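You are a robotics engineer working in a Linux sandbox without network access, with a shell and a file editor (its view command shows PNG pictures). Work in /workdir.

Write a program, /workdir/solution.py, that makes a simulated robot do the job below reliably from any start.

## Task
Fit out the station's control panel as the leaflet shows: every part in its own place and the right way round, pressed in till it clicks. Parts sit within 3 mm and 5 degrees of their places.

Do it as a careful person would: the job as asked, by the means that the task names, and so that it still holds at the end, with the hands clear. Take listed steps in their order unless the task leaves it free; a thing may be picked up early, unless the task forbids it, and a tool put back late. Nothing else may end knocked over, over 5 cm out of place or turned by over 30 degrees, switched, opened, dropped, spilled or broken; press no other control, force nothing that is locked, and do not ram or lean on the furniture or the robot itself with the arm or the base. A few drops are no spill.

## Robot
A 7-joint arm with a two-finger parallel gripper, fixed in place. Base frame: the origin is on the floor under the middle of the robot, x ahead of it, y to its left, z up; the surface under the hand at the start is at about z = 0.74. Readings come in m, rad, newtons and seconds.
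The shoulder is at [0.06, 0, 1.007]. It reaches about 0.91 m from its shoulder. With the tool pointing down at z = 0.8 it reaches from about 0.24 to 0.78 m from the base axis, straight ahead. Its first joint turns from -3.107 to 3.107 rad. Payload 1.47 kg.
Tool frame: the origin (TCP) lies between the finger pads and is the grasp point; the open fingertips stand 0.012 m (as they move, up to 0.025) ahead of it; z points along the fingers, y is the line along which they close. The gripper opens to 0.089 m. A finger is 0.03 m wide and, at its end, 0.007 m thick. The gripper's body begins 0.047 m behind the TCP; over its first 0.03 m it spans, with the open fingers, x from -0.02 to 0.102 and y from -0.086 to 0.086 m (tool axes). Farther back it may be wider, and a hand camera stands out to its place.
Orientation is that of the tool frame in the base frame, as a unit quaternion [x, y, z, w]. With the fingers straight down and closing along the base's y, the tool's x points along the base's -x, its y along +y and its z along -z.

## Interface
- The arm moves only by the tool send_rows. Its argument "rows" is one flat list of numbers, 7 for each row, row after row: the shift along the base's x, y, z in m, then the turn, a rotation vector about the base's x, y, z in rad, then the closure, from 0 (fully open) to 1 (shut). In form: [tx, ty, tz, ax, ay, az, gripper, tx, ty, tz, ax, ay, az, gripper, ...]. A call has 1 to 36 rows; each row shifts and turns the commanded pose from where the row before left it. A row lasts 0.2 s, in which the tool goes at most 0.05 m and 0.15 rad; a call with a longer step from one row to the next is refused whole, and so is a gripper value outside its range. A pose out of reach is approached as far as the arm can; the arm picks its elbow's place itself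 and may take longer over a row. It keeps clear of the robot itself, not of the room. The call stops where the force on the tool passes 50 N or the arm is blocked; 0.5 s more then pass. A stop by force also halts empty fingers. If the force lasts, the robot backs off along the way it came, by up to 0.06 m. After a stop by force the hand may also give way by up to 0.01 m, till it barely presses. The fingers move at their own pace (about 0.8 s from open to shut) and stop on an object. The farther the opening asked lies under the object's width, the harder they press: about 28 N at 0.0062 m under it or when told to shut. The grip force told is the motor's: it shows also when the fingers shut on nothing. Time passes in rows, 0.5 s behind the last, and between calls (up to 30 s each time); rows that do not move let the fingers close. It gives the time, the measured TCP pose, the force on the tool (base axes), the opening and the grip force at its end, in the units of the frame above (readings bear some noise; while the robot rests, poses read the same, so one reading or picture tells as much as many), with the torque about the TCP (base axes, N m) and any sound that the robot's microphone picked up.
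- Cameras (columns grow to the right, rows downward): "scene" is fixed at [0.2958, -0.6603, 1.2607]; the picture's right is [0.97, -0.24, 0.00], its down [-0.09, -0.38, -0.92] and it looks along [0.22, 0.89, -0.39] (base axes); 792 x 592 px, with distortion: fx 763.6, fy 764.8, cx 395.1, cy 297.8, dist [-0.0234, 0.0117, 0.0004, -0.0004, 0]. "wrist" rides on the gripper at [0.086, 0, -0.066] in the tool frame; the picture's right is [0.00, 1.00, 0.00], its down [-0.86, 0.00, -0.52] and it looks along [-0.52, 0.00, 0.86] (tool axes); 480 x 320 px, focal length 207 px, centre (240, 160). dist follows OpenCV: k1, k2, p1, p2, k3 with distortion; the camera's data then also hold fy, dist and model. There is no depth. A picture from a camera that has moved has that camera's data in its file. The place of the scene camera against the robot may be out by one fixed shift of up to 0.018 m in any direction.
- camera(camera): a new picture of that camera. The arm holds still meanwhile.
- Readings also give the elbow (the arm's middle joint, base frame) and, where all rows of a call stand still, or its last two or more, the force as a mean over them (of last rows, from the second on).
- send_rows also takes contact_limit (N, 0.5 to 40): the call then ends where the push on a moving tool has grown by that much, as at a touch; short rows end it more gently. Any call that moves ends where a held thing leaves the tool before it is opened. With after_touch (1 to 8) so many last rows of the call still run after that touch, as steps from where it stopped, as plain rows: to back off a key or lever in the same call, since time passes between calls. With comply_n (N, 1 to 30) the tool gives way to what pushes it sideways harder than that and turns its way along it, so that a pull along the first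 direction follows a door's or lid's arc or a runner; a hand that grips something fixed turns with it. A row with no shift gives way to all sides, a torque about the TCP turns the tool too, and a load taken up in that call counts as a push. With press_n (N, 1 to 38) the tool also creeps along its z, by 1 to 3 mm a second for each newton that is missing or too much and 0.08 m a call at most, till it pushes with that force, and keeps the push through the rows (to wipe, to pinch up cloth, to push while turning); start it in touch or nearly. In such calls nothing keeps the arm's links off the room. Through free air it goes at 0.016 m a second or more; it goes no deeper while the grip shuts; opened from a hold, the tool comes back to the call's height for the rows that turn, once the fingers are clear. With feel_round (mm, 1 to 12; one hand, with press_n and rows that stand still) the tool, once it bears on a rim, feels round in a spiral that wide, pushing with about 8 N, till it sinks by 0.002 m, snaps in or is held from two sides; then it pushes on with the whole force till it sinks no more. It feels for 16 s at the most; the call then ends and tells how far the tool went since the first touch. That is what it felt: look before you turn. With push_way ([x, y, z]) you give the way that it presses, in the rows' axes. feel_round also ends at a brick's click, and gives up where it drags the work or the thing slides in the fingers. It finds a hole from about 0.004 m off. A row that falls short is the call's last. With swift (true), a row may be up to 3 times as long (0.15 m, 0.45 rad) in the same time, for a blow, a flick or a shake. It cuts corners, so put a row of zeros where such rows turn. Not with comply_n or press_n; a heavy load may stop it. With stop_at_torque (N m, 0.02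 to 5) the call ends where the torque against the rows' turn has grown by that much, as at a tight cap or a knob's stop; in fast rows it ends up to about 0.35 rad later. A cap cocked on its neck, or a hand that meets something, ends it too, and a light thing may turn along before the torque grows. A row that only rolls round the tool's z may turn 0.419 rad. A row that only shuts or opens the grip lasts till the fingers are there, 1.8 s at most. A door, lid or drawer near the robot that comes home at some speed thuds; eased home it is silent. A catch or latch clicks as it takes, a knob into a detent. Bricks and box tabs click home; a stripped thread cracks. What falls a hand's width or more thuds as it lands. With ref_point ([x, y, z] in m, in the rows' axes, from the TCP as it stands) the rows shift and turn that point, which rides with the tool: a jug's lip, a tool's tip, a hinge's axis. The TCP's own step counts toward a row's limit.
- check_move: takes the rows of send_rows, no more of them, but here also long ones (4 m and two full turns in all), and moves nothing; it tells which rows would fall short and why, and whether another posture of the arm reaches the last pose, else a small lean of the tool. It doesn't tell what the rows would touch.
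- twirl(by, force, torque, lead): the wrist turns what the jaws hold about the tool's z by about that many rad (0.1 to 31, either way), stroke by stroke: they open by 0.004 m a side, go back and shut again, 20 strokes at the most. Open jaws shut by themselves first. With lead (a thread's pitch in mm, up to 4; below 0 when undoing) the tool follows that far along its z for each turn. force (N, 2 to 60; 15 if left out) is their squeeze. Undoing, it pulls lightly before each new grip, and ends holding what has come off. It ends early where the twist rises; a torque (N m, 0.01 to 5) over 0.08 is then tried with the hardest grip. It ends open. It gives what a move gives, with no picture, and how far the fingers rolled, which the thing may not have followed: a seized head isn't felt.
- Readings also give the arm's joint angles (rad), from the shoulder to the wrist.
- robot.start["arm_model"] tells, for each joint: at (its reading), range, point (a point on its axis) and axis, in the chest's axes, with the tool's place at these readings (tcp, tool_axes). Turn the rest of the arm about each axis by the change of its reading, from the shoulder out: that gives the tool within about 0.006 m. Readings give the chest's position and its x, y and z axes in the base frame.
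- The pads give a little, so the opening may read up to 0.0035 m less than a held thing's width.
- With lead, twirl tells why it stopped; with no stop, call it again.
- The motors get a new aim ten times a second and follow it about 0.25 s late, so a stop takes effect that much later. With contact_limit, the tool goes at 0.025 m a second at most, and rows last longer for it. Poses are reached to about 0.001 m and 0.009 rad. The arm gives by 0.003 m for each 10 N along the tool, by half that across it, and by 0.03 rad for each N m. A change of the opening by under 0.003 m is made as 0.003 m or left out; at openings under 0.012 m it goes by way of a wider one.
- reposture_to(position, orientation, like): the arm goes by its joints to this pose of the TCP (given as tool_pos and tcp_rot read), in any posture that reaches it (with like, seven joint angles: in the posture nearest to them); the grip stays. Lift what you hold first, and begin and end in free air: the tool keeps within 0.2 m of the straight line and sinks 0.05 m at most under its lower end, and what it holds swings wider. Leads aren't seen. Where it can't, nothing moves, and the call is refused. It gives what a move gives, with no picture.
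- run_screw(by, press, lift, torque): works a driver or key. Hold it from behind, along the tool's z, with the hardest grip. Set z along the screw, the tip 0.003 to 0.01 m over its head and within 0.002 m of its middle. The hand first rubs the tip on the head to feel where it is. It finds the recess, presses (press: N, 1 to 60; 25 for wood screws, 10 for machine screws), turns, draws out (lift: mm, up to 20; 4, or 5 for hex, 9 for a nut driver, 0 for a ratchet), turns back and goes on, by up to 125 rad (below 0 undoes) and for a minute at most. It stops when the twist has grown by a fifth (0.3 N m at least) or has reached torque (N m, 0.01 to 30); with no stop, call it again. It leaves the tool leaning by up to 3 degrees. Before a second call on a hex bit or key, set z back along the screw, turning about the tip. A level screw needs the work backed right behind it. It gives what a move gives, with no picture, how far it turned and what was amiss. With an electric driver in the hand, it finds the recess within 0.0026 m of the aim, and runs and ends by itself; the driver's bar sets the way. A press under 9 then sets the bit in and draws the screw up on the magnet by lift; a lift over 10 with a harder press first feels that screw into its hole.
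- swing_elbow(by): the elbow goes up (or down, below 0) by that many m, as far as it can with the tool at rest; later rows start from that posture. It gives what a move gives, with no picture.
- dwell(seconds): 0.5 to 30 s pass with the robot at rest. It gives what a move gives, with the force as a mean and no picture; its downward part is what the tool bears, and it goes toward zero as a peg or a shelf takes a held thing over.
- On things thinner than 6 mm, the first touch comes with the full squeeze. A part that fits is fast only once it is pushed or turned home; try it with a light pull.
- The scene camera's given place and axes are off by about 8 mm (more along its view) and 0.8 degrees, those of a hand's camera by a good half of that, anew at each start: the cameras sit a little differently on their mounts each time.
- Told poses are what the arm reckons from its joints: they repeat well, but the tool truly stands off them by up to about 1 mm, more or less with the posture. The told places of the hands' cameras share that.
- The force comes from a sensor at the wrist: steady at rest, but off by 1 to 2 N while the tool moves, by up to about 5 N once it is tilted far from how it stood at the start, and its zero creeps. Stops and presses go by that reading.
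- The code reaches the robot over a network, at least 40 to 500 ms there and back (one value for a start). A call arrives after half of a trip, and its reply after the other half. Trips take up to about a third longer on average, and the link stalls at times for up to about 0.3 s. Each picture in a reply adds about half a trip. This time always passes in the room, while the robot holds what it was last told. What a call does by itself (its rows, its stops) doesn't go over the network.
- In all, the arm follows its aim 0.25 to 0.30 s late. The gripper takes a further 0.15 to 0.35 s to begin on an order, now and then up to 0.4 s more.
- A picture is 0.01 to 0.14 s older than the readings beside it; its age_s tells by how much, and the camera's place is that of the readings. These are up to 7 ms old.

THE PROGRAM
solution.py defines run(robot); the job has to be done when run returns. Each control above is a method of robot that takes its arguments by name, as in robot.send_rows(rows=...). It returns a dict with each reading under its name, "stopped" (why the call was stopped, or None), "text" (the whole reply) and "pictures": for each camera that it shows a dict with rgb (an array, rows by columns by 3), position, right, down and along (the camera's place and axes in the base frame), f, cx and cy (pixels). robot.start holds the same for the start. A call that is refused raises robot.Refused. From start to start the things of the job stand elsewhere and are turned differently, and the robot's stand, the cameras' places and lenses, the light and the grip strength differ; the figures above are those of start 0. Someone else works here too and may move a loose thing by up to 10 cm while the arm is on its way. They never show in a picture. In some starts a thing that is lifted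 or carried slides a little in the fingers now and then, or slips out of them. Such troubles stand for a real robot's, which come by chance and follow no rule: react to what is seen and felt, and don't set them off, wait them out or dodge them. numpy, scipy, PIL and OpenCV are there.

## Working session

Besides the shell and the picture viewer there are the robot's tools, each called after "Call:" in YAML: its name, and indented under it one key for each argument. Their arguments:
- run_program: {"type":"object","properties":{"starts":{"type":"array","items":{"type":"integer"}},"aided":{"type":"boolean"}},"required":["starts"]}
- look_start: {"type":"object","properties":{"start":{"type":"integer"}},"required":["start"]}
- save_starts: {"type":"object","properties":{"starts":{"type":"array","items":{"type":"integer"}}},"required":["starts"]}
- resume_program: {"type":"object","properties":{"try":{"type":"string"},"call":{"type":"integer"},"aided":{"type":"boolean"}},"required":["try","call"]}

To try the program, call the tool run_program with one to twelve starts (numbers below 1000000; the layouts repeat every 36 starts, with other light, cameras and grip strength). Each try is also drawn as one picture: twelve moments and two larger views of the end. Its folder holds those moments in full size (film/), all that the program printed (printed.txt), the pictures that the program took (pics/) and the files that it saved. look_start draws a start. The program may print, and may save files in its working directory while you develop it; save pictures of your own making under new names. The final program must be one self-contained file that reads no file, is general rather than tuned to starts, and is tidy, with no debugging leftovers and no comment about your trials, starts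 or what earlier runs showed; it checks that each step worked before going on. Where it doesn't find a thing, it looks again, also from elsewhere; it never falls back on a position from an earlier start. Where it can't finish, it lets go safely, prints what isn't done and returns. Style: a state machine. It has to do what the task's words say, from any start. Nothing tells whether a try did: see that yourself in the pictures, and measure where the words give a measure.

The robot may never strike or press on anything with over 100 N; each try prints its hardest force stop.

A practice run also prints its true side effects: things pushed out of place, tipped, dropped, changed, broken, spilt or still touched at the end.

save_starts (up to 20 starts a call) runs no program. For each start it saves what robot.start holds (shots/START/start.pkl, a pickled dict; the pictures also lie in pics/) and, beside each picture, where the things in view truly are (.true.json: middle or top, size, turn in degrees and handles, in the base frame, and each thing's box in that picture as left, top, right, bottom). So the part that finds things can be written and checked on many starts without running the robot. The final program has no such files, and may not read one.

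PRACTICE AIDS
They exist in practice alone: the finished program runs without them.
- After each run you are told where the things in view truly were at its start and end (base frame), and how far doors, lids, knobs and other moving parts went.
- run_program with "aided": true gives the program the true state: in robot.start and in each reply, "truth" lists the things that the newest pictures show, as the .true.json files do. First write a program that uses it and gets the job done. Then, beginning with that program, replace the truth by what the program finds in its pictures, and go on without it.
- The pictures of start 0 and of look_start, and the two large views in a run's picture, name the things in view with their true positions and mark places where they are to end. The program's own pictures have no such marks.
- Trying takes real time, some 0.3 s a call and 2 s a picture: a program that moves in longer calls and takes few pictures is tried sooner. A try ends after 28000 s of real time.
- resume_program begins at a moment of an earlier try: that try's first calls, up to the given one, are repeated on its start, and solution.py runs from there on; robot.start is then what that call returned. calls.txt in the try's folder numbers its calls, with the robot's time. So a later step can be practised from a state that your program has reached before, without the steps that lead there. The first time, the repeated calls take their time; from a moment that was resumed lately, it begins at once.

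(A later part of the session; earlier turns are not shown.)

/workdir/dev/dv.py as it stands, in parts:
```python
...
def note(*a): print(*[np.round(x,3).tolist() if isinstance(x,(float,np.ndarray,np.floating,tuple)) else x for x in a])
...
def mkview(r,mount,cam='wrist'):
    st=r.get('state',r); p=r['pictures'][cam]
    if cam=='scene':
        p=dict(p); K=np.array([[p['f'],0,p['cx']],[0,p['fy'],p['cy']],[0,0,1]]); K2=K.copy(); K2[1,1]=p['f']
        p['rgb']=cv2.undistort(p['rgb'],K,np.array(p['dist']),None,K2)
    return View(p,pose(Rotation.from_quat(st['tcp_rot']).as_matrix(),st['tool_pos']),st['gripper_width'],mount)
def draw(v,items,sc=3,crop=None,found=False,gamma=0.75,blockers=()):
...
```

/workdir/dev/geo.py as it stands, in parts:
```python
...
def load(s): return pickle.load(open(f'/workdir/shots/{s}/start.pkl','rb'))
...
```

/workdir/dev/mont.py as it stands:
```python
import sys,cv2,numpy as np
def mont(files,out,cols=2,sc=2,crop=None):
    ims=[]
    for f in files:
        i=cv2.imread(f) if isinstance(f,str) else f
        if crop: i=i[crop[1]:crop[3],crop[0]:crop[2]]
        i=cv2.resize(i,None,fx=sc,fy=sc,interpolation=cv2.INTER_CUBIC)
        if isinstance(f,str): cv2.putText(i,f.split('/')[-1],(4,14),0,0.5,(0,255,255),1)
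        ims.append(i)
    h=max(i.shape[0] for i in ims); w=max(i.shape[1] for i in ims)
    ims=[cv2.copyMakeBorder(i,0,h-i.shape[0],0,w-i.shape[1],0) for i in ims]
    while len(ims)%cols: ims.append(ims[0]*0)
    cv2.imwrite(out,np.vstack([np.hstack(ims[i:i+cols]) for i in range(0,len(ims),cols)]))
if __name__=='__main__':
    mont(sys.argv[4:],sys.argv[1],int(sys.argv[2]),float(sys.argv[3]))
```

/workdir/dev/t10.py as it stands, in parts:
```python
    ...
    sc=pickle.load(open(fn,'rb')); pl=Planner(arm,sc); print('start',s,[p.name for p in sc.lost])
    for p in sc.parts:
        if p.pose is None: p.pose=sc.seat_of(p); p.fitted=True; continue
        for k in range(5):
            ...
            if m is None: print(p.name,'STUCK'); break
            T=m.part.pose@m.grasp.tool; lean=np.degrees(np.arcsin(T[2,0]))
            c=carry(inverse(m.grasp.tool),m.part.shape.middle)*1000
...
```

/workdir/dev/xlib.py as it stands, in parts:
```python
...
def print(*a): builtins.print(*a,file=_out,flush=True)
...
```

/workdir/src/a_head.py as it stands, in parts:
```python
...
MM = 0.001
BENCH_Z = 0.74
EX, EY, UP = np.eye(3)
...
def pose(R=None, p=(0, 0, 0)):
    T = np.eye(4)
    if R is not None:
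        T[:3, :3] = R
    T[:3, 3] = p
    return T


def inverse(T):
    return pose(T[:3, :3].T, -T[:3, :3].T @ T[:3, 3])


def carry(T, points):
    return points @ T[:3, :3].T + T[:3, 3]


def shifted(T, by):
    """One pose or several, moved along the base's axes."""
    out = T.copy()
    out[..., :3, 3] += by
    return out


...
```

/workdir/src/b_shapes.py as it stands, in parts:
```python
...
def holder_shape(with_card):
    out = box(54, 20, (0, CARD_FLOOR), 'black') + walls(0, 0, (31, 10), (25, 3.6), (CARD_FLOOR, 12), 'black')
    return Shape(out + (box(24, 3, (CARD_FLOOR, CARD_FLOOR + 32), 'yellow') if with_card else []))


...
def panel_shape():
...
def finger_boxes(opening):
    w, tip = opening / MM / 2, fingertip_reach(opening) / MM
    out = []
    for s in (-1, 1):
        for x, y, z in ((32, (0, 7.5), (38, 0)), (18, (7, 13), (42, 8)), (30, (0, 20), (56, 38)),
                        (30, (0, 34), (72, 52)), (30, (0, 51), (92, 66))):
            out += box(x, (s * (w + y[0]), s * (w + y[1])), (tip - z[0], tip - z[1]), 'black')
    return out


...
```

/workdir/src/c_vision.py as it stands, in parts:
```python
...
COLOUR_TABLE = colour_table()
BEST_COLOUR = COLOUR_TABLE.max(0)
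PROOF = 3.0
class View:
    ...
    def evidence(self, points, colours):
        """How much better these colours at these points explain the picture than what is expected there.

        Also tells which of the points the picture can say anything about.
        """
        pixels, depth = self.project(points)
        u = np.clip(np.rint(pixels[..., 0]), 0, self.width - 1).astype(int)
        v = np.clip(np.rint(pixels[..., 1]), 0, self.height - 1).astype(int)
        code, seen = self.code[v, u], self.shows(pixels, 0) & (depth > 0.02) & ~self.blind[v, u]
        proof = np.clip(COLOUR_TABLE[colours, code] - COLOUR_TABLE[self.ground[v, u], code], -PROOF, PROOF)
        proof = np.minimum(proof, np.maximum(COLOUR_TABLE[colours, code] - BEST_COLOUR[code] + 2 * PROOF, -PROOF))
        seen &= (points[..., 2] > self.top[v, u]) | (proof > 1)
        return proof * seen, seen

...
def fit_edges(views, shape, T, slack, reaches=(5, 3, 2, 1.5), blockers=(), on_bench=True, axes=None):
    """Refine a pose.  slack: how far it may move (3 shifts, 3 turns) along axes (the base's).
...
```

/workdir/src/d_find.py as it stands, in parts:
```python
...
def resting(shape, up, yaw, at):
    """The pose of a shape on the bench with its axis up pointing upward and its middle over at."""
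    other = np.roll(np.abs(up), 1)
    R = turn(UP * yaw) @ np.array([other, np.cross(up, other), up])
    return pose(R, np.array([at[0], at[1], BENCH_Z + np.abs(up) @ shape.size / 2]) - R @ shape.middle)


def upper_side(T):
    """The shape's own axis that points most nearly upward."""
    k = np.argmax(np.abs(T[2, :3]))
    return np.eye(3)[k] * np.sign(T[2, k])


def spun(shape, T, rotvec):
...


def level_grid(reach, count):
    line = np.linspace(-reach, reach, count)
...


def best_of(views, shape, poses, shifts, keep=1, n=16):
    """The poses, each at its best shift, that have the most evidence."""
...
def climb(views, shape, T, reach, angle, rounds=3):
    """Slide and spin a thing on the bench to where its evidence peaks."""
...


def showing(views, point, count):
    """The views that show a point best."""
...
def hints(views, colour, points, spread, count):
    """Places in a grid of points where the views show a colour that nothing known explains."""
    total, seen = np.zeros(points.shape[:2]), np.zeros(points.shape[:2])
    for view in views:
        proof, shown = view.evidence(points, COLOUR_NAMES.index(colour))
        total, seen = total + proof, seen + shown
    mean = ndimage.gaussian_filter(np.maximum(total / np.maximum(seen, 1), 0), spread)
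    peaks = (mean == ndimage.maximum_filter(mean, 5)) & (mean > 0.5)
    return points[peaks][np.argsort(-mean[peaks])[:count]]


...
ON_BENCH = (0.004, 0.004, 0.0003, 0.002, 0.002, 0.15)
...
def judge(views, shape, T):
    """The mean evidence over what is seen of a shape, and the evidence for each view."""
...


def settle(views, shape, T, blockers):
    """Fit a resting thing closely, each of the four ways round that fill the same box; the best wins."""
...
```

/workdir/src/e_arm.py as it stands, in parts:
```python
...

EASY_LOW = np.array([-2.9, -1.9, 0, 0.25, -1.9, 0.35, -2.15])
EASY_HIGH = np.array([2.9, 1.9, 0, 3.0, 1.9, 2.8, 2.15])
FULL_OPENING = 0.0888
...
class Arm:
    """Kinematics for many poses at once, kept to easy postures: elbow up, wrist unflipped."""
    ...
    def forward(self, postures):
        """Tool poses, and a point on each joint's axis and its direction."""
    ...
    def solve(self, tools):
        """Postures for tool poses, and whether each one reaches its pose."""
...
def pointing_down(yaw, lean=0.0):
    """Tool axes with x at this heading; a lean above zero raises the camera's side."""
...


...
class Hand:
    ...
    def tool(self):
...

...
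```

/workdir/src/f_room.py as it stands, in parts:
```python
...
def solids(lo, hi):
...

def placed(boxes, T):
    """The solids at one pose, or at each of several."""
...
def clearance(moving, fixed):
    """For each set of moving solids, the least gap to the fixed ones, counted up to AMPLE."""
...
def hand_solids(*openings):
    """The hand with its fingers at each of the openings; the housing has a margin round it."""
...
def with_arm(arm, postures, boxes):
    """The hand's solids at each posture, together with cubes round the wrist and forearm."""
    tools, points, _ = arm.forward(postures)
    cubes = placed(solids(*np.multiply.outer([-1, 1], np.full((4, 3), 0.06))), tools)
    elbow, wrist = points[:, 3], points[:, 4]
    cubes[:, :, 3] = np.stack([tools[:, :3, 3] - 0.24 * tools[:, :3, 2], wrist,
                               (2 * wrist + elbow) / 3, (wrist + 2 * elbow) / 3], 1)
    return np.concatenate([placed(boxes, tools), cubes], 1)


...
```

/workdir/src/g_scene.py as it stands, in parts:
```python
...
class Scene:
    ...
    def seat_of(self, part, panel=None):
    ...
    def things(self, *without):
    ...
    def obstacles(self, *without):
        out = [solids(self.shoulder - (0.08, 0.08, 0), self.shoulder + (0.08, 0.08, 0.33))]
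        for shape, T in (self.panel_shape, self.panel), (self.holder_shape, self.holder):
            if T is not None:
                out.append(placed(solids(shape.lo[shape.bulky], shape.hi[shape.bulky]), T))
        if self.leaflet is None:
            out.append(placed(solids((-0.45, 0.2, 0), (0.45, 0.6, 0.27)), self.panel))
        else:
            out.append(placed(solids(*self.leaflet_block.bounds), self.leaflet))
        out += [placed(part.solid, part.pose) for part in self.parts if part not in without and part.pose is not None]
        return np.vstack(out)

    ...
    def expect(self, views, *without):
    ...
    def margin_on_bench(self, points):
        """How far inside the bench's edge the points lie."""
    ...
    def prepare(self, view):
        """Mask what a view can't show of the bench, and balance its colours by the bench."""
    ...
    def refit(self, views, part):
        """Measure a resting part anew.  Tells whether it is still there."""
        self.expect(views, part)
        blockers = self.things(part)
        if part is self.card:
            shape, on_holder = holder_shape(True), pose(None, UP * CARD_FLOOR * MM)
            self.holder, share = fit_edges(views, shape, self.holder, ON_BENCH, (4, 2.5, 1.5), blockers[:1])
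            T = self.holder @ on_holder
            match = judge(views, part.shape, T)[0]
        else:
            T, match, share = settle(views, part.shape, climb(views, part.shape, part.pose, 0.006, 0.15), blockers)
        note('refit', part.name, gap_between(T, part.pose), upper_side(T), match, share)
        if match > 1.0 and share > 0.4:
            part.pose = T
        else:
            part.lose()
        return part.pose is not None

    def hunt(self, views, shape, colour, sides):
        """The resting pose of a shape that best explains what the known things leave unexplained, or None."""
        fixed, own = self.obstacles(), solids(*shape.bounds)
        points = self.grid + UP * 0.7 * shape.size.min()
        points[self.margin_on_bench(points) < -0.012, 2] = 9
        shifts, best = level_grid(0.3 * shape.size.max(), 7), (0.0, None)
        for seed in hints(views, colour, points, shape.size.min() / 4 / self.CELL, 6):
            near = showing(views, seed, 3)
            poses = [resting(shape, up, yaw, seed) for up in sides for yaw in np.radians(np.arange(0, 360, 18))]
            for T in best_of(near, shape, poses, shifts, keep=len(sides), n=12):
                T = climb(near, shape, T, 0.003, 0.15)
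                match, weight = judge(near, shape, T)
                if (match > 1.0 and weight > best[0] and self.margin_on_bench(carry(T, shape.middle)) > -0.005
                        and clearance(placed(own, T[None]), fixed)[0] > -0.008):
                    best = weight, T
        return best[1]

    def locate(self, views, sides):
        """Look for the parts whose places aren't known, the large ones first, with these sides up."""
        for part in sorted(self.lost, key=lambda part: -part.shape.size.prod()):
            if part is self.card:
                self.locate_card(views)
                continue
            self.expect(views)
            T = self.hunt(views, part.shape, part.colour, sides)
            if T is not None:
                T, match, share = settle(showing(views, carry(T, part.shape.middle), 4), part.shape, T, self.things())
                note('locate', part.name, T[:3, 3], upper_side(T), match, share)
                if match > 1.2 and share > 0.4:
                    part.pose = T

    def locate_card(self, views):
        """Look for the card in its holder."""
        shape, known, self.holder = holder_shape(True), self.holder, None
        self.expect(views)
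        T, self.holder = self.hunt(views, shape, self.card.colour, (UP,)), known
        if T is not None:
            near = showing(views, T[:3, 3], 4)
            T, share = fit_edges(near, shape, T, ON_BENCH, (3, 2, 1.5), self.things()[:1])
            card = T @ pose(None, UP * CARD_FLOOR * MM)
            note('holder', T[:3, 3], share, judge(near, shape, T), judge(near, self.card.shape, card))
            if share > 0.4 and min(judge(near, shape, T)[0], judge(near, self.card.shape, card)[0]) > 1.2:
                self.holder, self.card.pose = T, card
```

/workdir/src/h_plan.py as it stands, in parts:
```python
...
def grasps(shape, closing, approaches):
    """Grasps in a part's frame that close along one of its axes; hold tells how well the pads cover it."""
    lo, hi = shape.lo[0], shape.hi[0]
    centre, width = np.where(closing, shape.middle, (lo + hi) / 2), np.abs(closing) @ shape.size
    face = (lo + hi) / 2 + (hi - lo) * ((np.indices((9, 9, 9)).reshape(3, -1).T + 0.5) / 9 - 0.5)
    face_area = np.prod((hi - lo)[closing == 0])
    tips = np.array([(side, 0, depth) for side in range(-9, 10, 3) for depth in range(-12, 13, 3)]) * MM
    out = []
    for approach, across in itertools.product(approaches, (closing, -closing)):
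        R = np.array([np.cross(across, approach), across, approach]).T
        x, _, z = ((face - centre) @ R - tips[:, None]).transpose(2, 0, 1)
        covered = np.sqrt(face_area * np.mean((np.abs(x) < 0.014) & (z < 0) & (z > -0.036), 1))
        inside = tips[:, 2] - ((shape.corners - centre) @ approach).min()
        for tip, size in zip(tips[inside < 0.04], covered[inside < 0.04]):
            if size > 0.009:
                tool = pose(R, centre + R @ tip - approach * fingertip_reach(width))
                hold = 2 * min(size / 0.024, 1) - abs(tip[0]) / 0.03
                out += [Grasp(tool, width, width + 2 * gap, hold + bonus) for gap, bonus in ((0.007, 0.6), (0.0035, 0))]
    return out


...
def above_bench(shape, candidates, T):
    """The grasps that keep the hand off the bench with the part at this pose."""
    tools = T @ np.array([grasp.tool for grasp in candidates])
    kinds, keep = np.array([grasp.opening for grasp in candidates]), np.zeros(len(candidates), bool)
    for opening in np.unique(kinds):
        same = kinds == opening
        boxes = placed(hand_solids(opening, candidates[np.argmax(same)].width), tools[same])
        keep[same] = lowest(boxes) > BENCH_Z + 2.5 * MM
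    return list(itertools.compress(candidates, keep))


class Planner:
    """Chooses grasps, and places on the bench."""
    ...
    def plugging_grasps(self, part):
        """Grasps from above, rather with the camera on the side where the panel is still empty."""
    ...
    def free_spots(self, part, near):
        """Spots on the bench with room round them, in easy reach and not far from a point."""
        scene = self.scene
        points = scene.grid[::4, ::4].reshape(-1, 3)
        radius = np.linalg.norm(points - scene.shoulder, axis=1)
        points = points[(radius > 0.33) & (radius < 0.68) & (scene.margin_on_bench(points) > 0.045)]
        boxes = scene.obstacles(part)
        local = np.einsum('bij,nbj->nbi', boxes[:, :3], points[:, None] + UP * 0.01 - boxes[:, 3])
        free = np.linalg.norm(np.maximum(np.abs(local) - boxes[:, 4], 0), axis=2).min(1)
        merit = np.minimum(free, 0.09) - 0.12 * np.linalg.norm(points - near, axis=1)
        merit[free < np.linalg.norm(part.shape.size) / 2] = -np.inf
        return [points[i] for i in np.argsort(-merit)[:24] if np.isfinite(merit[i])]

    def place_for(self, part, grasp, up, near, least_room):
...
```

```bash
cd /workdir && cat > dev/t11.py <<'E'
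from dv import *
import dv
d=pickle.load(open(f'shots/0/start.pkl','rb')); arm=Arm(d)
print(np.round(d['arm_model']['range'],2).tolist()); print(arm.forward(np.zeros((1,7)))[1][0],arm.forward(np.zeros((1,7)))[0][0][:3,3])
dv.EASY_LOW[:]=[-2.9,-2.0,0,0.1,-3,0.05,-5]; dv.EASY_HIGH[:]=[2.9,2.0,0,3.0,3,3,5]
for lean in (55,-35):
  for r in (0.4,0.6):
    A=range(0,181,30)
    Ts=[pose(pointing_down(np.radians(a),np.radians(lean)),arm.shoulder*[1,1,0]+[r,0,BENCH_Z+0.03]) for a in A]
    q,ok=arm.solve(Ts)
    for a,qq,k in zip(A,q,ok): print(lean,r,a,qq[[0,1,3,4,5,6]].round(2),k)
E
python dev/t11.py
```

```text
[[-3.05, 3.05], [-2.02, 2.06], [-3.05, 3.05], [-0.05, 3.16], [-3.05, 3.05], [-1.66, 3.11], [-3.05, 3.05]]
[[ 0.0598  0.0002  1.007 ]
 [ 0.0598  0.0002  1.007 ]
 [ 0.0598  0.0002  1.3   ]
 [ 0.1123  0.0002  1.3   ]
 [ 0.0349  0.0002  1.6425]
 [ 0.0349  0.0002  1.6425]
 [-0.0411  0.0002  1.7395]] [-0.0411  0.0001  1.8893]
55 0.4 0 [-0.24  0.11  2.68 -2.79  0.06  2.55] False
55 0.4 30 [-0.25  0.18  2.72  2.22  0.8  -2.91] True
55 0.4 60 [-0.4   0.31  2.51  1.46  0.96 -2.75] True
55 0.4 90 [-0.42  0.48  2.21  0.94  1.19 -2.7 ] True
55 0.4 120 [-0.33  0.66  1.87  0.58  1.45 -2.75] True
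55 0.4 150 [-0.18  0.81  1.58  0.28  1.67 -2.91] True
55 0.4 180 [ 0.    0.87  1.47 -0.    1.76 -3.14] True
55 0.6 0 [-0.06  0.53  2.03 -3.    0.1   2.97] False
55 0.6 30 [-0.11  0.58  2.05  2.11  0.6  -2.6 ] True
55 0.6 60 [-0.25  0.7   1.84  1.39  0.93 -2.4 ] True
55 0.6 90 [-0.3   0.96  1.37  0.93  1.36 -2.35] True
55 0.6 120 [-0.28  1.69  0.1   0.71  2.1  -2.23] False
55 0.6 150 [-0.14  1.3   0.66  0.3   2.06 -2.77] False
55 0.6 180 [ 0.    1.31  0.62 -0.    2.14 -3.14] False
-35 0.4 0 [0.   0.56 1.88 0.   1.31 0.  ] True
-35 0.4 30 [ 0.12  0.52  1.95 -0.24  1.25 -0.26] True
-35 0.4 60 [ 0.22  0.42  2.13 -0.5   1.09 -0.48] True
-35 0.4 90 [ 0.25  0.3   2.35 -0.82  0.86 -0.65] True
-35 0.4 120 [ 0.18  0.18  2.55 -1.29  0.6  -0.74] True
-35 0.4 150 [ 0.02  0.13  2.61 -1.99  0.33 -0.68] True
-35 0.4 180 [ 0.13  0.18  2.49  2.84  0.05 -5.  ] False
-35 0.6 0 [0.   1.15 0.82 0.   1.76 0.  ] False
-35 0.6 30 [ 0.11  1.56  0.1  -0.26  2.04 -0.47] False
-35 0.6 60 [ 0.18  1.03  1.07 -0.46  1.47 -0.72] True
-35 0.6 90 [ 0.19  0.79  1.53 -0.7   1.07 -0.95] True
-35 0.6 120 [ 0.14  0.63  1.85 -1.01  0.68 -1.14] True
-35 0.6 150 [-0.    0.57  1.99 -1.43  0.29 -1.28] True
-35 0.6 180 [ 0.18  0.59  2.02  1.47  0.05 -4.45] False
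```

```bash
cd /workdir && python - <<'E'
s=open('src/e_arm.py').read()
s=s.replace("-1.9, 0.35, -2.15]","-2.0, 0.35, -2.65]").replace("1.9, 2.8, 2.15]","2.0, 2.8, 2.65]")
open('src/e_arm.py','w').write(s)
s=open('src/b_shapes.py').read()
s=s.replace("((32, (0, 7.5), (38, 0))","((31, (0, 7.5), (38, 0))")
open('src/b_shapes.py','w').write(s)
s=open('src/h_plan.py').read()
s=s.replace("for depth in range(-12, 13, 3)]","for depth in np.arange(-10.5, 11, 1.5)]").replace("if size > 0.009:","if size > 0.008:").replace("BENCH_Z + 2.5 * MM","BENCH_Z + 2 * MM")
s=s.replace('''        radius = np.linalg.norm(points - scene.shoulder, axis=1)
        points = points[(radius > 0.33) & (radius < 0.68) & (scene.margin_on_bench(points) > 0.045)]
''','''        points = points[scene.margin_on_bench(points) > 0.045]
        radius = np.linalg.norm(points - scene.shoulder, axis=1)
''')
s=s.replace('''        return [points[i] for i in np.argsort(-merit)[:24] if np.isfinite(merit[i])]
''','''        order = np.argsort(-merit)[:np.isfinite(merit).sum()]
        rings = [order[(radius[order] > low) & (radius[order] <= low + 0.09)][:9] for low in (0.33, 0.42, 0.51, 0.6)]
        return list(points[np.concatenate(rings)])
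''')
open('src/h_plan.py','w').write(s)
t=open('dev/t10.py').read()
i=t.index("            T=m.part.pose@")
t=t[:i]+'''            T=m.part.pose@m.grasp.tool; lean=np.degrees(np.arcsin(T[2,0])); tt+=time.time()-t
            txt=('' if m.part is p else '['+m.part.name+']')+f'{lean:.0f}/{m.grasp.hold:.1f}'
            if m.place is None:
                print(f'P{m.grasp.tool[0,0]:.0f}',end='; '); break
            q=arm.solve([m.place@m.grasp.tool])[0][0]
            print(('T' if upper_side(m.place)[2]>0 else 'F')+txt+f'({q[6]:.1f})',end=' '); m.part.pose=m.place; n+=1
        p.pose=sc.seat_of(p); p.fitted=True
    print('moves',n,'time',round(tt))
'''
t=t.replace("    for p in sc.parts:","    tt=n=0\n    for p in sc.parts:")
open('dev/t10.py','w').write(t)
E
(python dev/t10.py 0 3 9 > /tmp/a.txt &  python dev/t10.py 6 15 18 > /tmp/b.txt; wait); cat /tmp/a.txt /tmp/b.txt
```

```text
start 0 []
T45/2.5(-0.8) P1; T-35/2.6(2.2) P1; T-30/2.6(-2.1) P1; T-30/2.6(2.3) P1; T-30/2.6(2.1) P1; T-35/1.4(-2.2) P1; F-35/1.6(0.7) T-30/1.4(-2.2) P1; T-30/1.4(-2.2) P1; T-30/1.4(-2.2) P1; F-20/1.9(0.6) T-30/1.4(2.4) P1; P1; T-35/2.1(2.1) P1; T-30/2.1(2.3) P1; F-20/1.8(0.1) T-30/2.1(-2.2) P1; T-30/2.1(2.2) P1; T-35/1.2(2.1) P1; F0/2.2(-0.4) T-30/1.3(2.1) P1; T-35/1.2(2.1) P1; moves 21 time 19
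start 3 ['processor module', 'memory card']
T-30/2.6(2.2) P1; T-35/2.5(2.2) P1; T-30/2.6(-2.2) P1; F-20/2.6(0.7) T-35/2.5(2.3) P1; T-35/2.2(2.3) P1; T-30/1.4(2.1) P1; F-35/1.5(0.7) T-30/1.4(-2.3) P1; T-30/1.4(2.2) P1; F0/2.1(0.2) T-30/1.4(-2.2) P1; F-20/2.2(0.1) T-30/2.1(2.2) P1; T-35/2.1(-2.1) P1; F0/2.5(0.4) T-30/2.1(-2.2) P1; F-20/2.3(-0.7) T-35/2.1(-2.2) P1; T-35/1.2(-2.2) P1; T-30/1.3(2.3) P1; F0/2.2(-1.9) T-30/1.3(2.3) P1; moves 23 time 25
start 9 ['memory card', 'yellow fuse carrier']
F20/2.6(2.0) T-30/2.6(-2.1) P1; T-35/2.6(-2.1) P1; T45/2.5(0.9) P1; F-20/2.6(1.0) T-30/2.6(2.3) P1; T-30/2.6(-2.2) P1; T-30/2.2(-2.1) P1; F-20/1.9(-0.5) T-30/1.4(-2.2) P1; F-0/2.1(0.1) T-30/1.4(-2.5) P1; T-30/1.4(-2.3) P1; F-0/2.1(0.3) T-30/1.4(-2.1) P1; T-30/2.1(-2.2) P1; T-30/2.1(-2.1) P1; T-30/2.1(-2.1) P1; F-0/2.5(0.2) T-30/2.1(2.1) P1; F0/2.2(0.7) T-30/1.3(-2.2) P1; F-0/2.2(0.2) T-30/1.3(-2.1) P1; moves 24 time 22
start 6 []
T-35/2.6(2.2) P1; F-0/2.6(-1.7) T-35/2.6(2.2) P1; T-35/2.5(2.2) P1; T-30/2.6(2.2) P1; F-20/2.6(0.1) T-30/2.6(2.2) P1; T-35/2.0(2.2) P1; F-20/1.9(-0.2) T-30/1.4(2.2) P1; T-30/1.4(-2.2) P1; F-0/2.1(0.2) T-30/1.4(-2.3) P1; F0/2.1(-0.1) T-30/1.4(-2.1) P1; P1; T-35/2.0(-2.1) P1; T-30/2.1(-2.2) P1; T-30/2.1(-2.1) P1; T-30/2.2(-2.2) P1; F35/1.5(-2.1) T-30/1.3(-2.2) P1; F-0/2.2(0.5) T-30/1.3(-2.2) P1; T-35/1.2(-2.1) P1; moves 24 time 23
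start 15 []
T-30/2.6(-2.1) P1; F35/2.6(2.1) T-30/2.6(2.2) P1; T-35/2.6(-2.2) P1; T-30/2.6(2.3) P1; T-35/2.5(-2.2) P1; T-30/2.3(-2.2) P1; F20/1.9(2.1) T-30/1.4(-2.3) P1; T-30/1.5(-2.2) P1; T-30/1.4(-2.2) P1; F0/2.1(0.0) T-30/1.4(-2.1) P1; P1; T-30/2.2(2.2) P1; F0/2.5(0.2) T-30/2.1(-2.1) P1; T-30/2.2(-2.2) P1; T-30/2.2(-2.2) P1; T-30/1.3(2.1) P1; T-30/1.3(2.2) P1; F-0/2.2(-0.3) T-30/1.3(2.1) P1; moves 22 time 26
start 18 []
T-30/2.6(-2.1) P1; T-30/2.6(2.2) P1; T-30/2.6(2.2) P1; T-30/1.8(2.2) P1; T-30/2.6(2.1) P1; T-30/0.5(2.2) P1; T-30/1.4(-2.1) P1; F-20/1.9(-0.3) T-30/1.4(-2.2) P1; T-30/1.4(-2.2) P1; T-30/1.4(-2.3) P1; F[white fuse carrier]-20/1.4(0.3) F[yellow fuse carrier]-20/1.8(0.7) F[yellow fuse carrier]-20/1.8(0.5) F[yellow fuse carrier]-20/1.8(0.5) F[yellow fuse carrier]-20/1.8(0.5) F-0/2.5(-1.7) T-30/2.1(2.2) P1; F0/2.5(-0.2) T-30/2.1(-2.2) P1; F-0/2.5(1.7) T-30/2.1(-2.3) P1; T-30/2.1(-2.3) P1; F0/2.2(-0.3) T-30/1.3(-2.1) P1; T-30/1.3(-2.2) P1; T-30/1.3(2.3) P1; moves 27 time 28
```

```bash
cd /workdir && cat > dev/t12.py <<'E'
from dv import *
cal=pickle.load(open('dev/cal.pkl','rb')); ims=[]
for s in map(int,sys.argv[1:]):
    P,mount=cal[s]; sc=pickle.load(open(f'dev/scene{s}.pkl','rb'))
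    L=pickle.load(open(f'runs/009_start{s}/log.pkl','rb')); V=[sc.prepare(mkview(r,mount)) for t,r in L]
    print(s,None if sc.holder is None else (inverse(P)@sc.holder)[:3,3])
    sc.locate(V,(EX,))
    ims+=[draw(V[i],sc.things()[1:],1.5) for i in ((2,3,5) if s==3 else (3,5,6))]
mont(ims,'v/a.png',3,1)
E
rm -f v/a.png; python dev/t12.py 3 9 18
```

```text
3 None
locate processor module [0.371, 0.013, 0.761] [1.0, 0.0, 0.0] 2.138 0.298
9 None
locate yellow fuse carrier [0.645, 0.207, 0.747] [1.0, 0.0, 0.0] 2.379 0.918
holder [0.387, 0.245, 0.74] 0.65 [2.702, 0.003] [2.182, 0.001]
18 [ 0.1001 -0.1632  0.0002]
```

View /workdir/v/a.png

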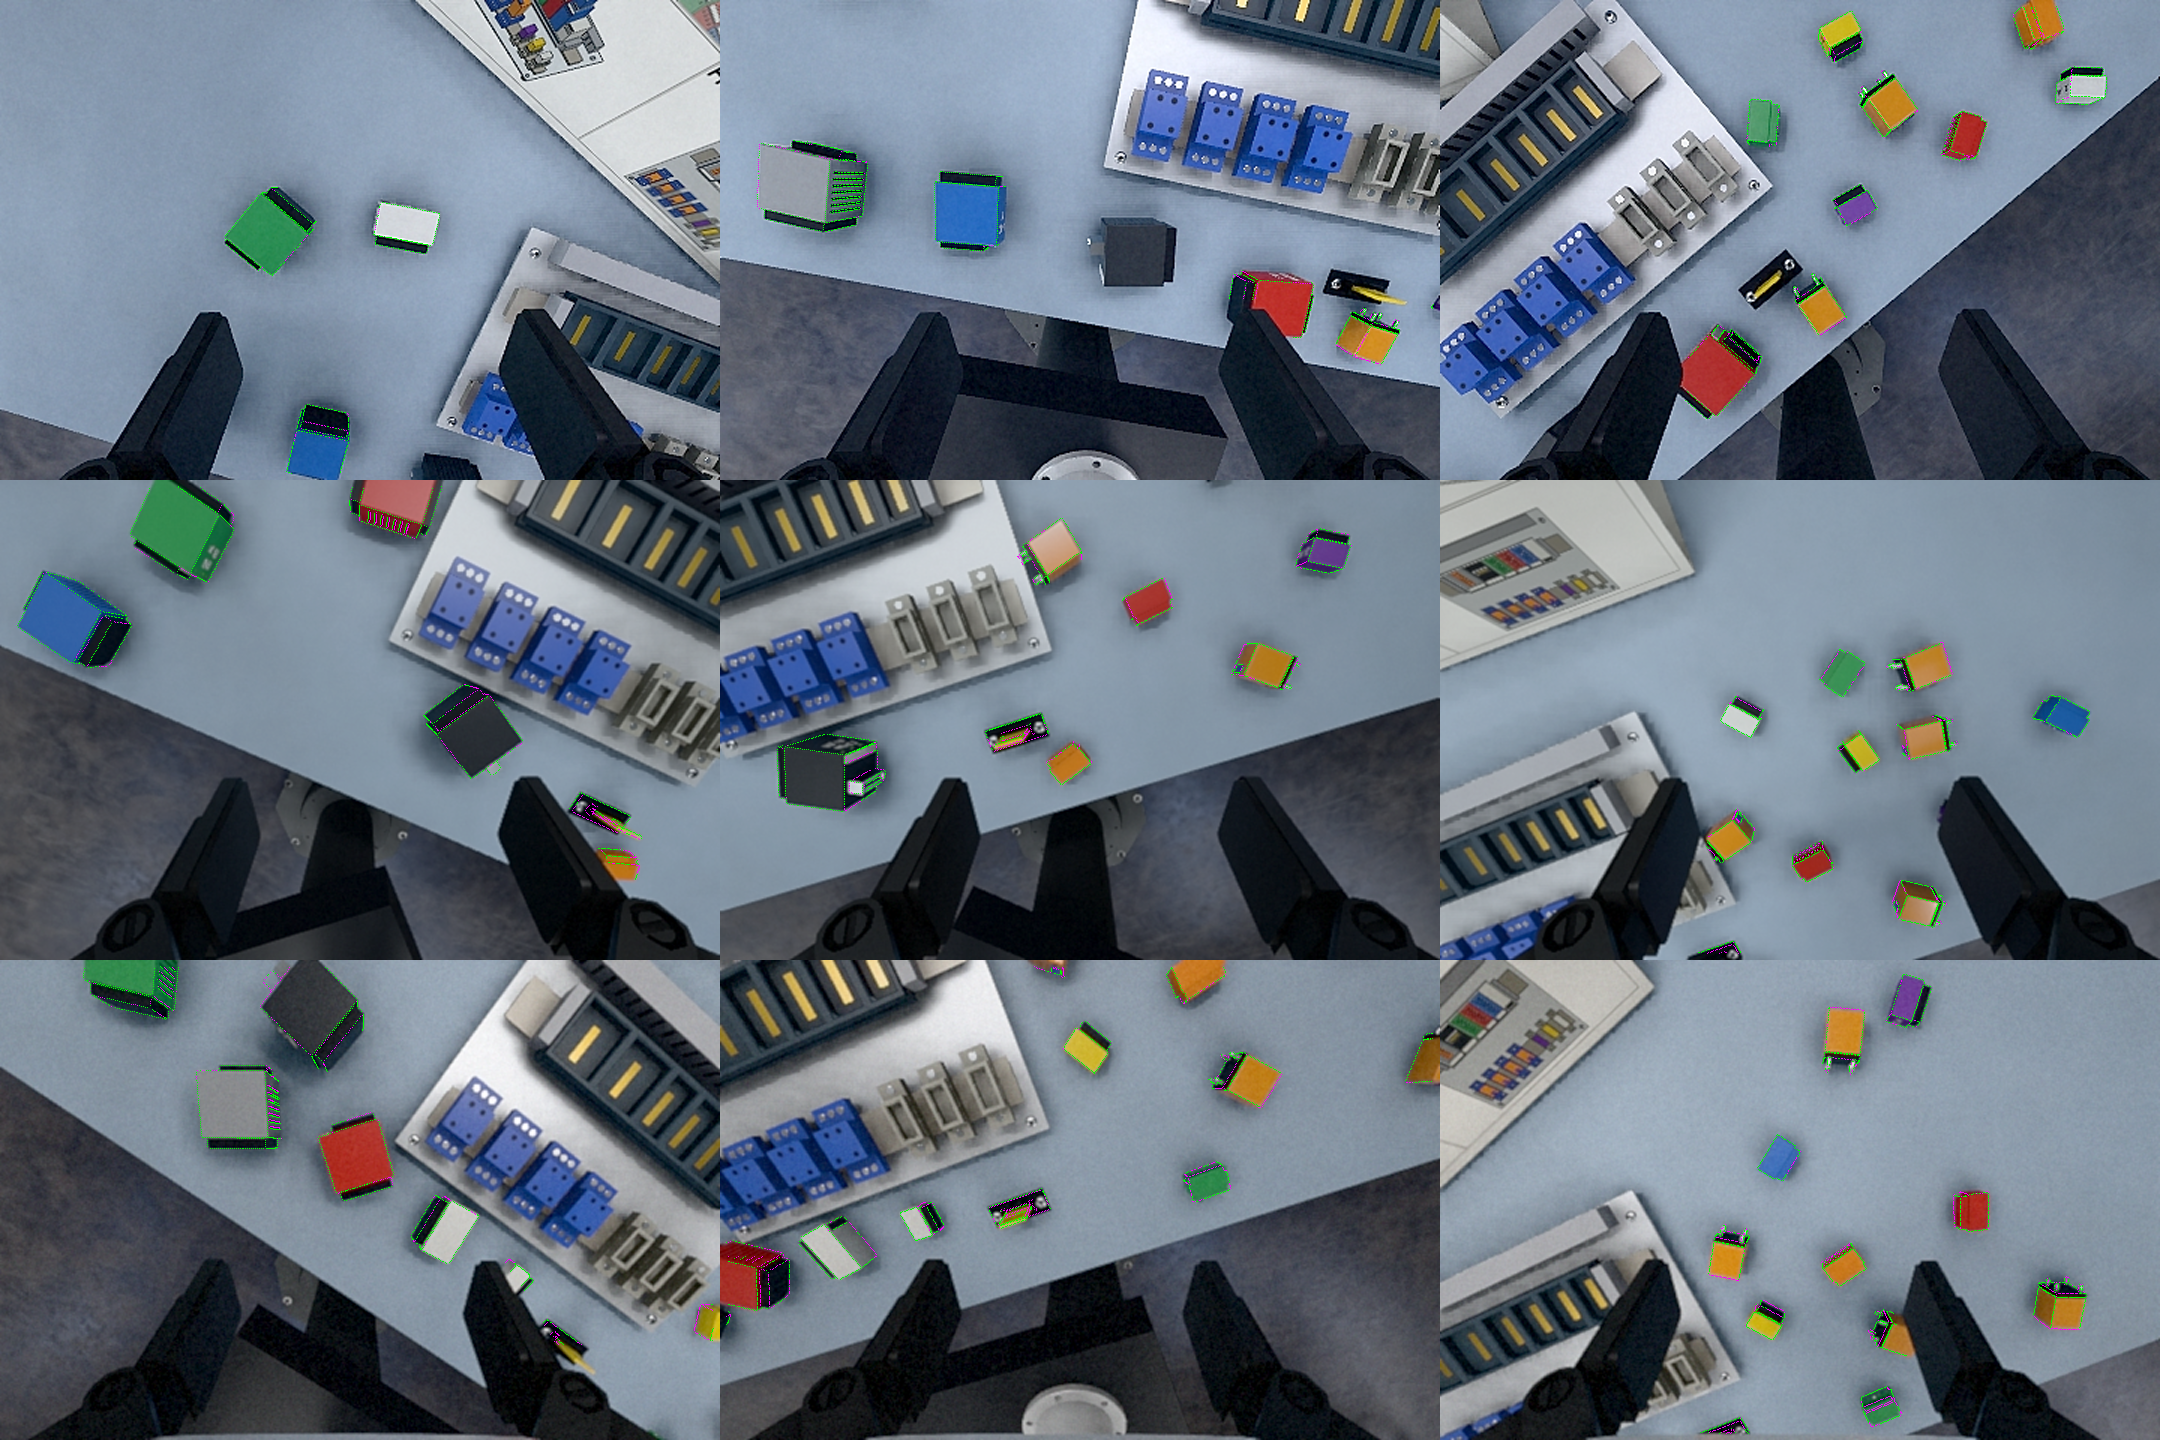

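```bash
cd /workdir && python - <<'E'
s=open('src/g_scene.py').read()
i=s.index('    def hunt(')
s=s[:i]+'''    def hunt(self, views, shape, colour, sides):
        """Resting poses of a shape that explain what the known things leave unexplained, the best first."""
        self.expect(views)
        fixed, own = self.obstacles(), solids(*shape.bounds)
        points = self.grid + UP * (0.7 * shape.size.min() if len(sides) > 1 or sides[0][2] == 0 else 0.004)
        points[self.margin_on_bench(points) < -0.012, 2] = 9
        shifts, found = level_grid(0.3 * shape.size.max(), 7), []
        for seed in hints(views, colour, points, shape.size.min() / 4 / self.CELL, 6):
            near = showing(views, seed, 3)
            poses = [resting(shape, up, yaw, seed) for up in sides for yaw in np.radians(np.arange(0, 360, 18))]
            for T in best_of(near, shape, poses, shifts, keep=len(sides) + 1, n=12):
                T = climb(near, shape, T, 0.003, 0.15)
                match, weight = judge(near, shape, T)
                if (match > 1.0 and self.margin_on_bench(carry(T, shape.middle)) > -0.005
                        and clearance(placed(own, T[None]), fixed)[0] > -0.008):
                    found.append((weight, T))
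        return [T for _, T in sorted(found, key=lambda f: -f[0])]

    def locate(self, views, sides):
        """Look for the parts whose places aren't known, the large ones first, with these sides up."""
        for part in sorted(self.lost, key=lambda part: -part.shape.size.max()):
            if part is self.card:
                self.locate_card(views)
                continue
            fits = [settle(showing(views, carry(T, part.shape.middle), 4), part.shape, T, self.things())
                    for T in self.hunt(views, part.shape, part.colour, sides)[:2]]
            for T, match, share in sorted(fits, key=lambda fit: fit[1] + 2 * fit[2]):
                note('locate', part.name, T[:3, 3], upper_side(T), match, share)
                if convincing(match, share):
                    part.pose = T

    def locate_card(self, views):
        """Look for the card in its holder."""
        shape, known, self.holder = holder_shape(True), self.holder, None
        for T in self.hunt(views, shape, 'black', (UP,)) if known is None else [known]:
            near = showing(views, T[:3, 3], 4)
            self.expect(near)
            T, share = fit_edges(near, shape, T, ON_BENCH, (3, 2, 1.5), self.things())
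            card = T @ pose(None, UP * CARD_FLOOR * MM)
            note('holder', T[:3, 3], share, judge(near, shape, T), judge(near, self.card.shape, card))
            if convincing(min(judge(near, shape, T)[0], judge(near, self.card.shape, card)[0]), share):
                known, self.card.pose = T, card
                break
        self.holder = known
'''
s=s.replace("points = self.grid + UP * (0.7 * shape.size.min() if len(sides) > 1 or sides[0][2] == 0 else 0.004)","points = self.grid + UP * 0.7 * (shape.hi[0] - shape.lo[0]).min()")
s=s.replace("        if match > 1.0 and share > 0.4:\n            part.pose = T","        if convincing(match, share):\n            part.pose = T")
open('src/g_scene.py','w').write(s)
s=open('src/d_find.py').read()
s+='''

def convincing(match, share):
    return match > 1.0 and match + 2 * share > 2.3
'''
open('src/d_find.py','w').write(s)
E
cat > dev/t11.py <<'E'
from dv import *
d=pickle.load(open(f'shots/18/start.pkl','rb')); arm=Arm(d); sc=pickle.load(open('dev/scene18.pkl','rb')); pl=Planner(arm,sc)
p=sc.card; G=pl.plugging_grasps(p); print(np.linalg.norm((p.middle-sc.shoulder)[:2]))
for sg in 1,-1:
  g=max([g for g in G if g.tool[0,0]*sg>0],key=lambda g:g.tool[2,3])
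  T=p.pose@g.tool; q,ok=arm.solve([T,shifted(T,UP*HOVER)]); print(q,ok)
  b=with_arm(arm,q,hand_solids(g.opening,g.width)); ob=sc.obstacles(p)
  print([round(1000*clearance(b[:1,k:k+1],ob)[0]) for k in range(b.shape[1])])
E
python dev/t11.py; rm dev/scene*.pkl; (python dev/t10.py 0 3 9 > /tmp/a.txt &  python dev/t10.py 6 15 18 > /tmp/b.txt; wait); grep -h start /tmp/a.txt /tmp/b.txt
```

```text
0.288798531367258
[[-0.1457 -0.255   0.      2.8915  0.0003  0.5019  1.4292]
 [-0.1457 -0.45    0.      2.8393  0.0002  0.749   1.4292]] [ True  True]
[20, 20, 20, 20, 20, 20, 18, 20, 20, 20, 20, 18, 20, 20, 20, 20, 19, 20, 20, 20, 20, 19, 20, 20, 20, 20, 20, 20, -1, 20]
[[-0.2074 -0.2435  0.      2.881   0.0007  0.5009 -1.7745]
 [-0.2075 -0.4365  0.      2.8295  0.0005  0.7454 -1.7744]] [ True  True]
[20, 20, 20, 20, 20, 20, 18, 20, 20, 20, 20, 18, 20, 20, 20, 20, 19, 20, 20, 20, 20, 19, 20, 20, 20, 20, 20, 20, -1, 20]
start 0 ['memory card']
start 3 ['memory card']
start 9 ['memory card']
start 6 ['memory card']
start 15 ['memory card']
start 18 ['memory card']
```

```bash
cd /workdir && python - <<'E'
s=open('src/g_scene.py').read()
s=s.replace("0.7 * (shape.hi[0] - shape.lo[0]).min()","0.7 * shape.size.min()").replace("self.hunt(views, shape, 'black', (UP,))","self.hunt(views, shape, self.card.colour, (UP,))")
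s=s.replace("(0.08, 0.08, 0), self.shoulder + (0.08, 0.08, 0.33)","(0.07, 0.07, 0), self.shoulder + (0.07, 0.07, 0.33)")
open('src/g_scene.py','w').write(s)
s=open('src/d_find.py').read()
s=s.replace("""        total, seen = total + proof, seen + shown
    mean = ndimage.gaussian_filter(np.maximum(total / np.maximum(seen, 1), 0), spread)
    peaks = (mean == ndimage.maximum_filter(mean, 5)) & (mean > 0.5)""","""        total, seen = total + np.maximum(proof, 0), seen + shown
    mean = ndimage.gaussian_filter(total / np.maximum(seen, 1), spread)
    peaks = (mean == ndimage.maximum_filter(mean, 5)) & (mean > 0.4)""")
open('src/d_find.py','w').write(s)
s=open('src/f_room.py').read()
s=s.replace("np.full((4, 3), 0.06)","np.outer([0.06, 0.055, 0.045, 0.045], np.ones(3))")
open('src/f_room.py','w').write(s)
E
rm dev/scene*.pkl; (time python dev/t10.py 0 3 9 > /tmp/a.txt &  python dev/t10.py 6 15 18 > /tmp/b.txt; wait); grep -h start /tmp/a.txt /tmp/b.txt; tail -1 /tmp/b.txt
```

```text
start 0 ['memory card']
start 3 ['memory card']
start 9 ['memory card']
start 6 ['memory card']
start 15 ['memory card']
start 18 ['power module', 'memory card']
F-20/2.6(0.9) T-35/2.6(-2.1) P1; T-30/2.6(2.2) P1; T-30/1.8(2.2) P1; T-30/2.6(2.1) P1; T-30/0.5(2.2) P1; T-30/1.4(-2.1) P1; T-30/1.4(-2.2) P1; T-30/1.4(-2.2) P1; T-30/1.4(-2.3) P1; F-0/2.5(-1.7) T-30/2.1(2.2) P1; F0/2.5(-0.2) T-30/2.1(-2.2) P1; F-0/2.5(1.7) T-30/2.1(-2.3) P1; T-30/2.1(-2.3) P1; F0/2.2(-0.3) T-30/1.3(-2.1) P1; F-20/1.8(0.7) T-30/1.3(-2.3) P1; F-0/2.2(1.1) T-30/1.3(2.2) P1; moves 23 time 18
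real	1m55.640s
user	1m54.329s
sys	0m0.715s
```

```bash
cd /workdir && cat > dev/t11.py <<'E'
from dv import *
cal=pickle.load(open('dev/cal.pkl','rb'))
for s in (0,18):
    P,mount=cal[s]; sc=pickle.load(open(f'dev/scene{s}.pkl','rb'))
    L=pickle.load(open(f'runs/009_start{s}/log.pkl','rb')); V=[sc.prepare(mkview(r,mount)) for t,r in L]
    for col,z,sp in (('yellow',0.014,0.83),('grey',0.029,1.75)):
        pts=sc.grid+UP*z; pts[sc.margin_on_bench(pts)<-0.012,2]=9
        print(col,carry(inverse(P),hints(V,col,pts,sp,6))[:,:2].round(2).tolist())
    print(len(sc.hunt(V,holder_shape(True),'yellow',(UP,))))
    sc.locate(V,(EX,))
    print([(p.name,carry(inverse(P),p.middle).round(2)) for p in sc.parts if p.colour in('yellow','coal','grey') and p.pose is not None])
E
python dev/t11.py
```

```text
yellow [[0.01, 0.04], [-0.09, 0.04], [0.04, 0.04], [0.08, 0.04], [-0.04, 0.04], [0.1, -0.17]]
grey [[-0.23, -0.03], [0.09, 0.07], [0.46, -0.24], [-0.1, 0.07], [0.11, 0.02], [0.07, -0.09]]
2
holder [0.421, 0.138, 0.74] 0.628 [2.67, 0.003] [2.366, 0.001]
[('power module', array([-0.2 ,  0.07,  0.02])), ('processor module', array([-0.41, -0.05,  0.02])), ('memory card', array([ 0.1 , -0.16,  0.02])), ('yellow fuse carrier', array([ 0.37, -0.  ,  0.01]))]
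yellow [[-0.01, 0.04], [0.04, 0.04], [0.07, 0.04], [-0.05, 0.04], [-0.07, 0.05], [0.1, -0.17]]
grey [[-0.27, -0.16], [-0.28, -0.06], [-0.18, 0.22], [-0.18, 0.19], [-0.07, -0.1], [-0.15, 0.15]]
2
holder [0.344, -0.051, 0.74] 0.675 [2.693, 0.003] [2.273, 0.001]
[('processor module', array([-0.27, -0.16,  0.02])), ('memory card', array([ 0.1 , -0.16,  0.02])), ('yellow fuse carrier', array([ 0.21, -0.06,  0.01]))]
```

```bash
cd /workdir && python - <<'E'
s=open('src/c_vision.py').read()
old=s[s.index("        proof = np.clip(COLOUR_TABLE[colours, code] - COLOUR"):s.index("        seen &= (points")]
s=s.replace(old,"""        likely = COLOUR_TABLE[colours, code]
        proof = np.minimum(likely - COLOUR_TABLE[self.ground[v, u], code], PROOF)
        proof = np.maximum(np.minimum(proof, PROOF - 0.7 * (BEST_COLOUR[code] - likely - 1)), -PROOF)
""")
open('src/c_vision.py','w').write(s)
s=open('src/g_scene.py').read()
s=s.replace("""        points[self.margin_on_bench(points) < -0.012, 2] = 9
""","""        on_panel = np.all(np.abs(carry(inverse(self.panel), points)[..., :2]) < self.panel_shape.size[:2] / 2, -1)
        points[on_panel | (self.margin_on_bench(points) < -0.012), 2] = 9
""")
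old=s[s.index("            fits = [settle("):s.index("    def locate_card")]
s=s.replace(old,"""            for T in self.hunt(views, part.shape, part.colour, sides)[:3]:
                T, match, share = settle(showing(views, carry(T, part.shape.middle), 4), part.shape, T, self.things())
                note('locate', part.name, T[:3, 3], upper_side(T), match, share)
                if convincing(match, share):
                    part.pose = T
                    break

""")
open('src/g_scene.py','w').write(s)
E
cat > dev/t11.py <<'E'
from dv import *
import dv
cal=pickle.load(open('dev/cal.pkl','rb'))
for s in map(int,sys.argv[1:]):
    P,mount=cal[s]; sc=pickle.load(open(f'dev/scene{s}.pkl','rb')); out=[]
    dv.note=lambda *a: out.append(f'{a[1][:3]}{a[4]:.1f}/{a[5]:.1f}') if a[0]=='locate' else out.append(f'H{a[2]:.1f},{a[3][0]:.1f},{a[4][0]:.1f}')
    for p in sc.parts: p.pose=None
    sc.holder=None; t=time.time()
    L=pickle.load(open(f'runs/009_start{s}/log.pkl','rb')); V=[sc.prepare(mkview(r,mount)) for t_,r in L]
    sc.locate(V,(EX,)); pickle.dump(sc,open(f'dev/scene{s}.pkl','wb'))
    tr=json.load(open(f'shots/{s}/pics/000_scene.true.json'))['things']
    bad=[a['name'] for a in tr if not any(p.pose is not None and np.linalg.norm(p.middle-a['centre'])<0.004 and (p.name[:5]==a['name'][:5] or 'terminal' in p.name or 'relay' in p.name) for p in sc.parts)]
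    print(s,round(time.time()-t),' '.join(out),[p.name for p in sc.lost],bad)
E
(python dev/t11.py 0 3 9 > /tmp/a.txt &  python dev/t11.py 6 15 18 > /tmp/b.txt; wait); cat /tmp/a.txt /tmp/b.txt
```

```text
0 13 pro2.5/0.8 pow2.0/0.9 inp2.7/0.9 out2.6/0.8 ana2.5/0.9 end2.4/0.8 rel2.5/0.8 rel2.6/0.7 rel2.5/0.9 rel2.3/0.8 ter2.6/0.8 ter2.9/0.9 ter2.6/0.8 ter2.8/0.8 H0.6,2.6,2.4 pur2.4/0.8 yel2.5/0.9 whi2.4/0.8 [] []
3 13 pro1.9/0.3 pow1.4/0.9 inp2.7/0.9 out2.6/0.9 ana2.7/0.9 end2.3/0.9 rel2.5/0.8 rel2.4/0.9 rel2.5/0.8 rel2.4/0.8 ter2.9/0.9 ter2.7/0.9 ter2.6/0.9 ter2.8/0.9 H0.6,2.6,1.9 pur2.5/0.9 yel2.7/0.9 whi2.3/0.9 [] ['processor module']
9 11 pro2.5/0.7 pow2.0/0.9 inp2.6/0.9 out2.6/0.8 ana2.6/0.8 end2.5/0.9 rel2.6/0.8 rel2.5/0.8 rel2.4/0.8 rel2.5/0.8 ter2.7/0.8 ter2.7/0.8 ter2.5/0.7 ter2.7/0.8 H0.6,2.6,2.2 pur2.3/0.9 yel2.3/0.9 whi1.9/0.8 [] []
6 13 pro2.2/0.6 pow2.3/0.9 inp2.6/0.9 out2.7/0.9 ana2.6/0.9 end2.3/0.8 rel2.5/0.8 rel2.4/0.9 rel2.3/0.8 rel2.5/0.9 ter2.6/0.8 ter2.8/0.9 ter2.8/0.9 ter2.7/0.9 H0.6,2.7,2.3 pur2.4/0.9 yel2.6/0.9 whi1.7/0.7 [] []
15 12 pro2.2/0.5 pow2.5/0.9 inp2.7/0.9 out2.6/0.9 ana2.7/0.9 end2.6/0.8 rel2.5/0.8 rel2.5/0.8 rel2.4/0.9 rel2.5/0.8 ter2.9/0.9 ter2.6/0.8 ter2.8/0.8 ter2.9/0.9 H0.6,2.6,2.1 pur2.5/0.9 yel2.6/0.9 whi2.5/0.9 [] ['processor module']
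18 14 pro2.1/0.7 pow2.0/0.8 inp2.5/0.8 out2.5/0.8 ana2.4/0.8 end1.9/0.8 rel2.5/0.8 rel2.4/0.8 rel2.4/0.8 rel2.3/0.8 ter2.7/0.8 ter2.6/0.7 ter2.8/0.8 ter2.6/0.8 H0.7,2.6,2.3 pur2.3/0.9 yel2.5/0.8 whi2.0/0.7 [] []
```

```bash
cd /workdir && python - <<'E'
s=open('src/d_find.py').read()
s+='''

def recognise(views, shape, T, blockers):
    """Settle a thing; where the fit is doubtful, also try it spun by quarter turns."""
    fits = []
    for quarter in 0, 2, 1, 3:
        S = climb(views, shape, spun(shape, T, UP * quarter * np.pi / 2), 0.009, 0.15, rounds=4)
        fits.append(settle(views, shape, S, blockers))
        if fits[-1][2] > 0.72:
            break
    return max(fits, key=lambda fit: fit[1] + 2 * fit[2])
'''
open('src/d_find.py','w').write(s)
s=open('src/g_scene.py').read()
s=s.replace("T, match, share = settle(showing(views, carry(T, part.shape.middle), 4), part.shape, T, self.things())","near = showing(views, carry(T, part.shape.middle), 4)\n                T, match, share = recognise(near, part.shape, T, self.things())")
s=s.replace("settle(views, part.shape, climb(views, part.shape, part.pose, 0.006, 0.15), blockers)","recognise(views, part.shape, part.pose, blockers)")
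open('src/g_scene.py','w').write(s)
E
(python dev/t11.py 3 9 > /tmp/a.txt &  python dev/t11.py 6 15 > /tmp/b.txt; wait); cat /tmp/a.txt /tmp/b.txt
```

```text
3 14 pro1.9/0.7 pow1.4/0.9 inp2.7/0.9 out2.6/0.9 ana2.7/0.9 end2.3/0.9 rel2.5/0.8 rel2.4/0.9 rel2.5/0.8 rel2.4/0.8 ter2.9/0.9 ter2.7/0.9 ter2.6/0.9 ter2.8/0.9 H0.6,2.6,1.9 pur2.5/0.9 yel2.7/0.9 whi2.3/0.9 [] []
9 13 pro2.5/0.7 pow2.0/0.9 inp2.6/0.9 out2.6/0.8 ana2.6/0.8 end2.5/0.9 rel2.6/0.8 rel2.5/0.8 rel2.4/0.8 rel2.5/0.8 ter2.7/0.8 ter2.7/0.8 ter2.5/0.7 ter2.7/0.8 H0.6,2.6,2.2 pur2.3/0.9 yel2.3/0.9 whi1.9/0.8 [] []
6 13 pro2.2/0.6 pow2.3/0.9 inp2.6/0.9 out2.7/0.9 ana2.6/0.9 end2.3/0.8 rel2.5/0.8 rel2.4/0.9 rel2.3/0.8 rel2.5/0.9 ter2.6/0.8 ter2.8/0.9 ter2.8/0.9 ter2.7/0.9 H0.6,2.7,2.3 pur2.4/0.9 yel2.6/0.9 whi1.7/0.7 [] []
15 13 pro2.0/0.7 pow2.5/0.9 inp2.7/0.9 out2.6/0.9 ana2.7/0.9 end2.6/0.8 rel2.5/0.8 rel2.5/0.8 rel2.4/0.9 rel2.5/0.8 ter2.9/0.9 ter2.6/0.8 ter2.8/0.8 ter2.9/0.9 H0.6,2.6,2.1 pur2.5/0.9 yel2.6/0.9 whi2.5/0.9 [] []
```

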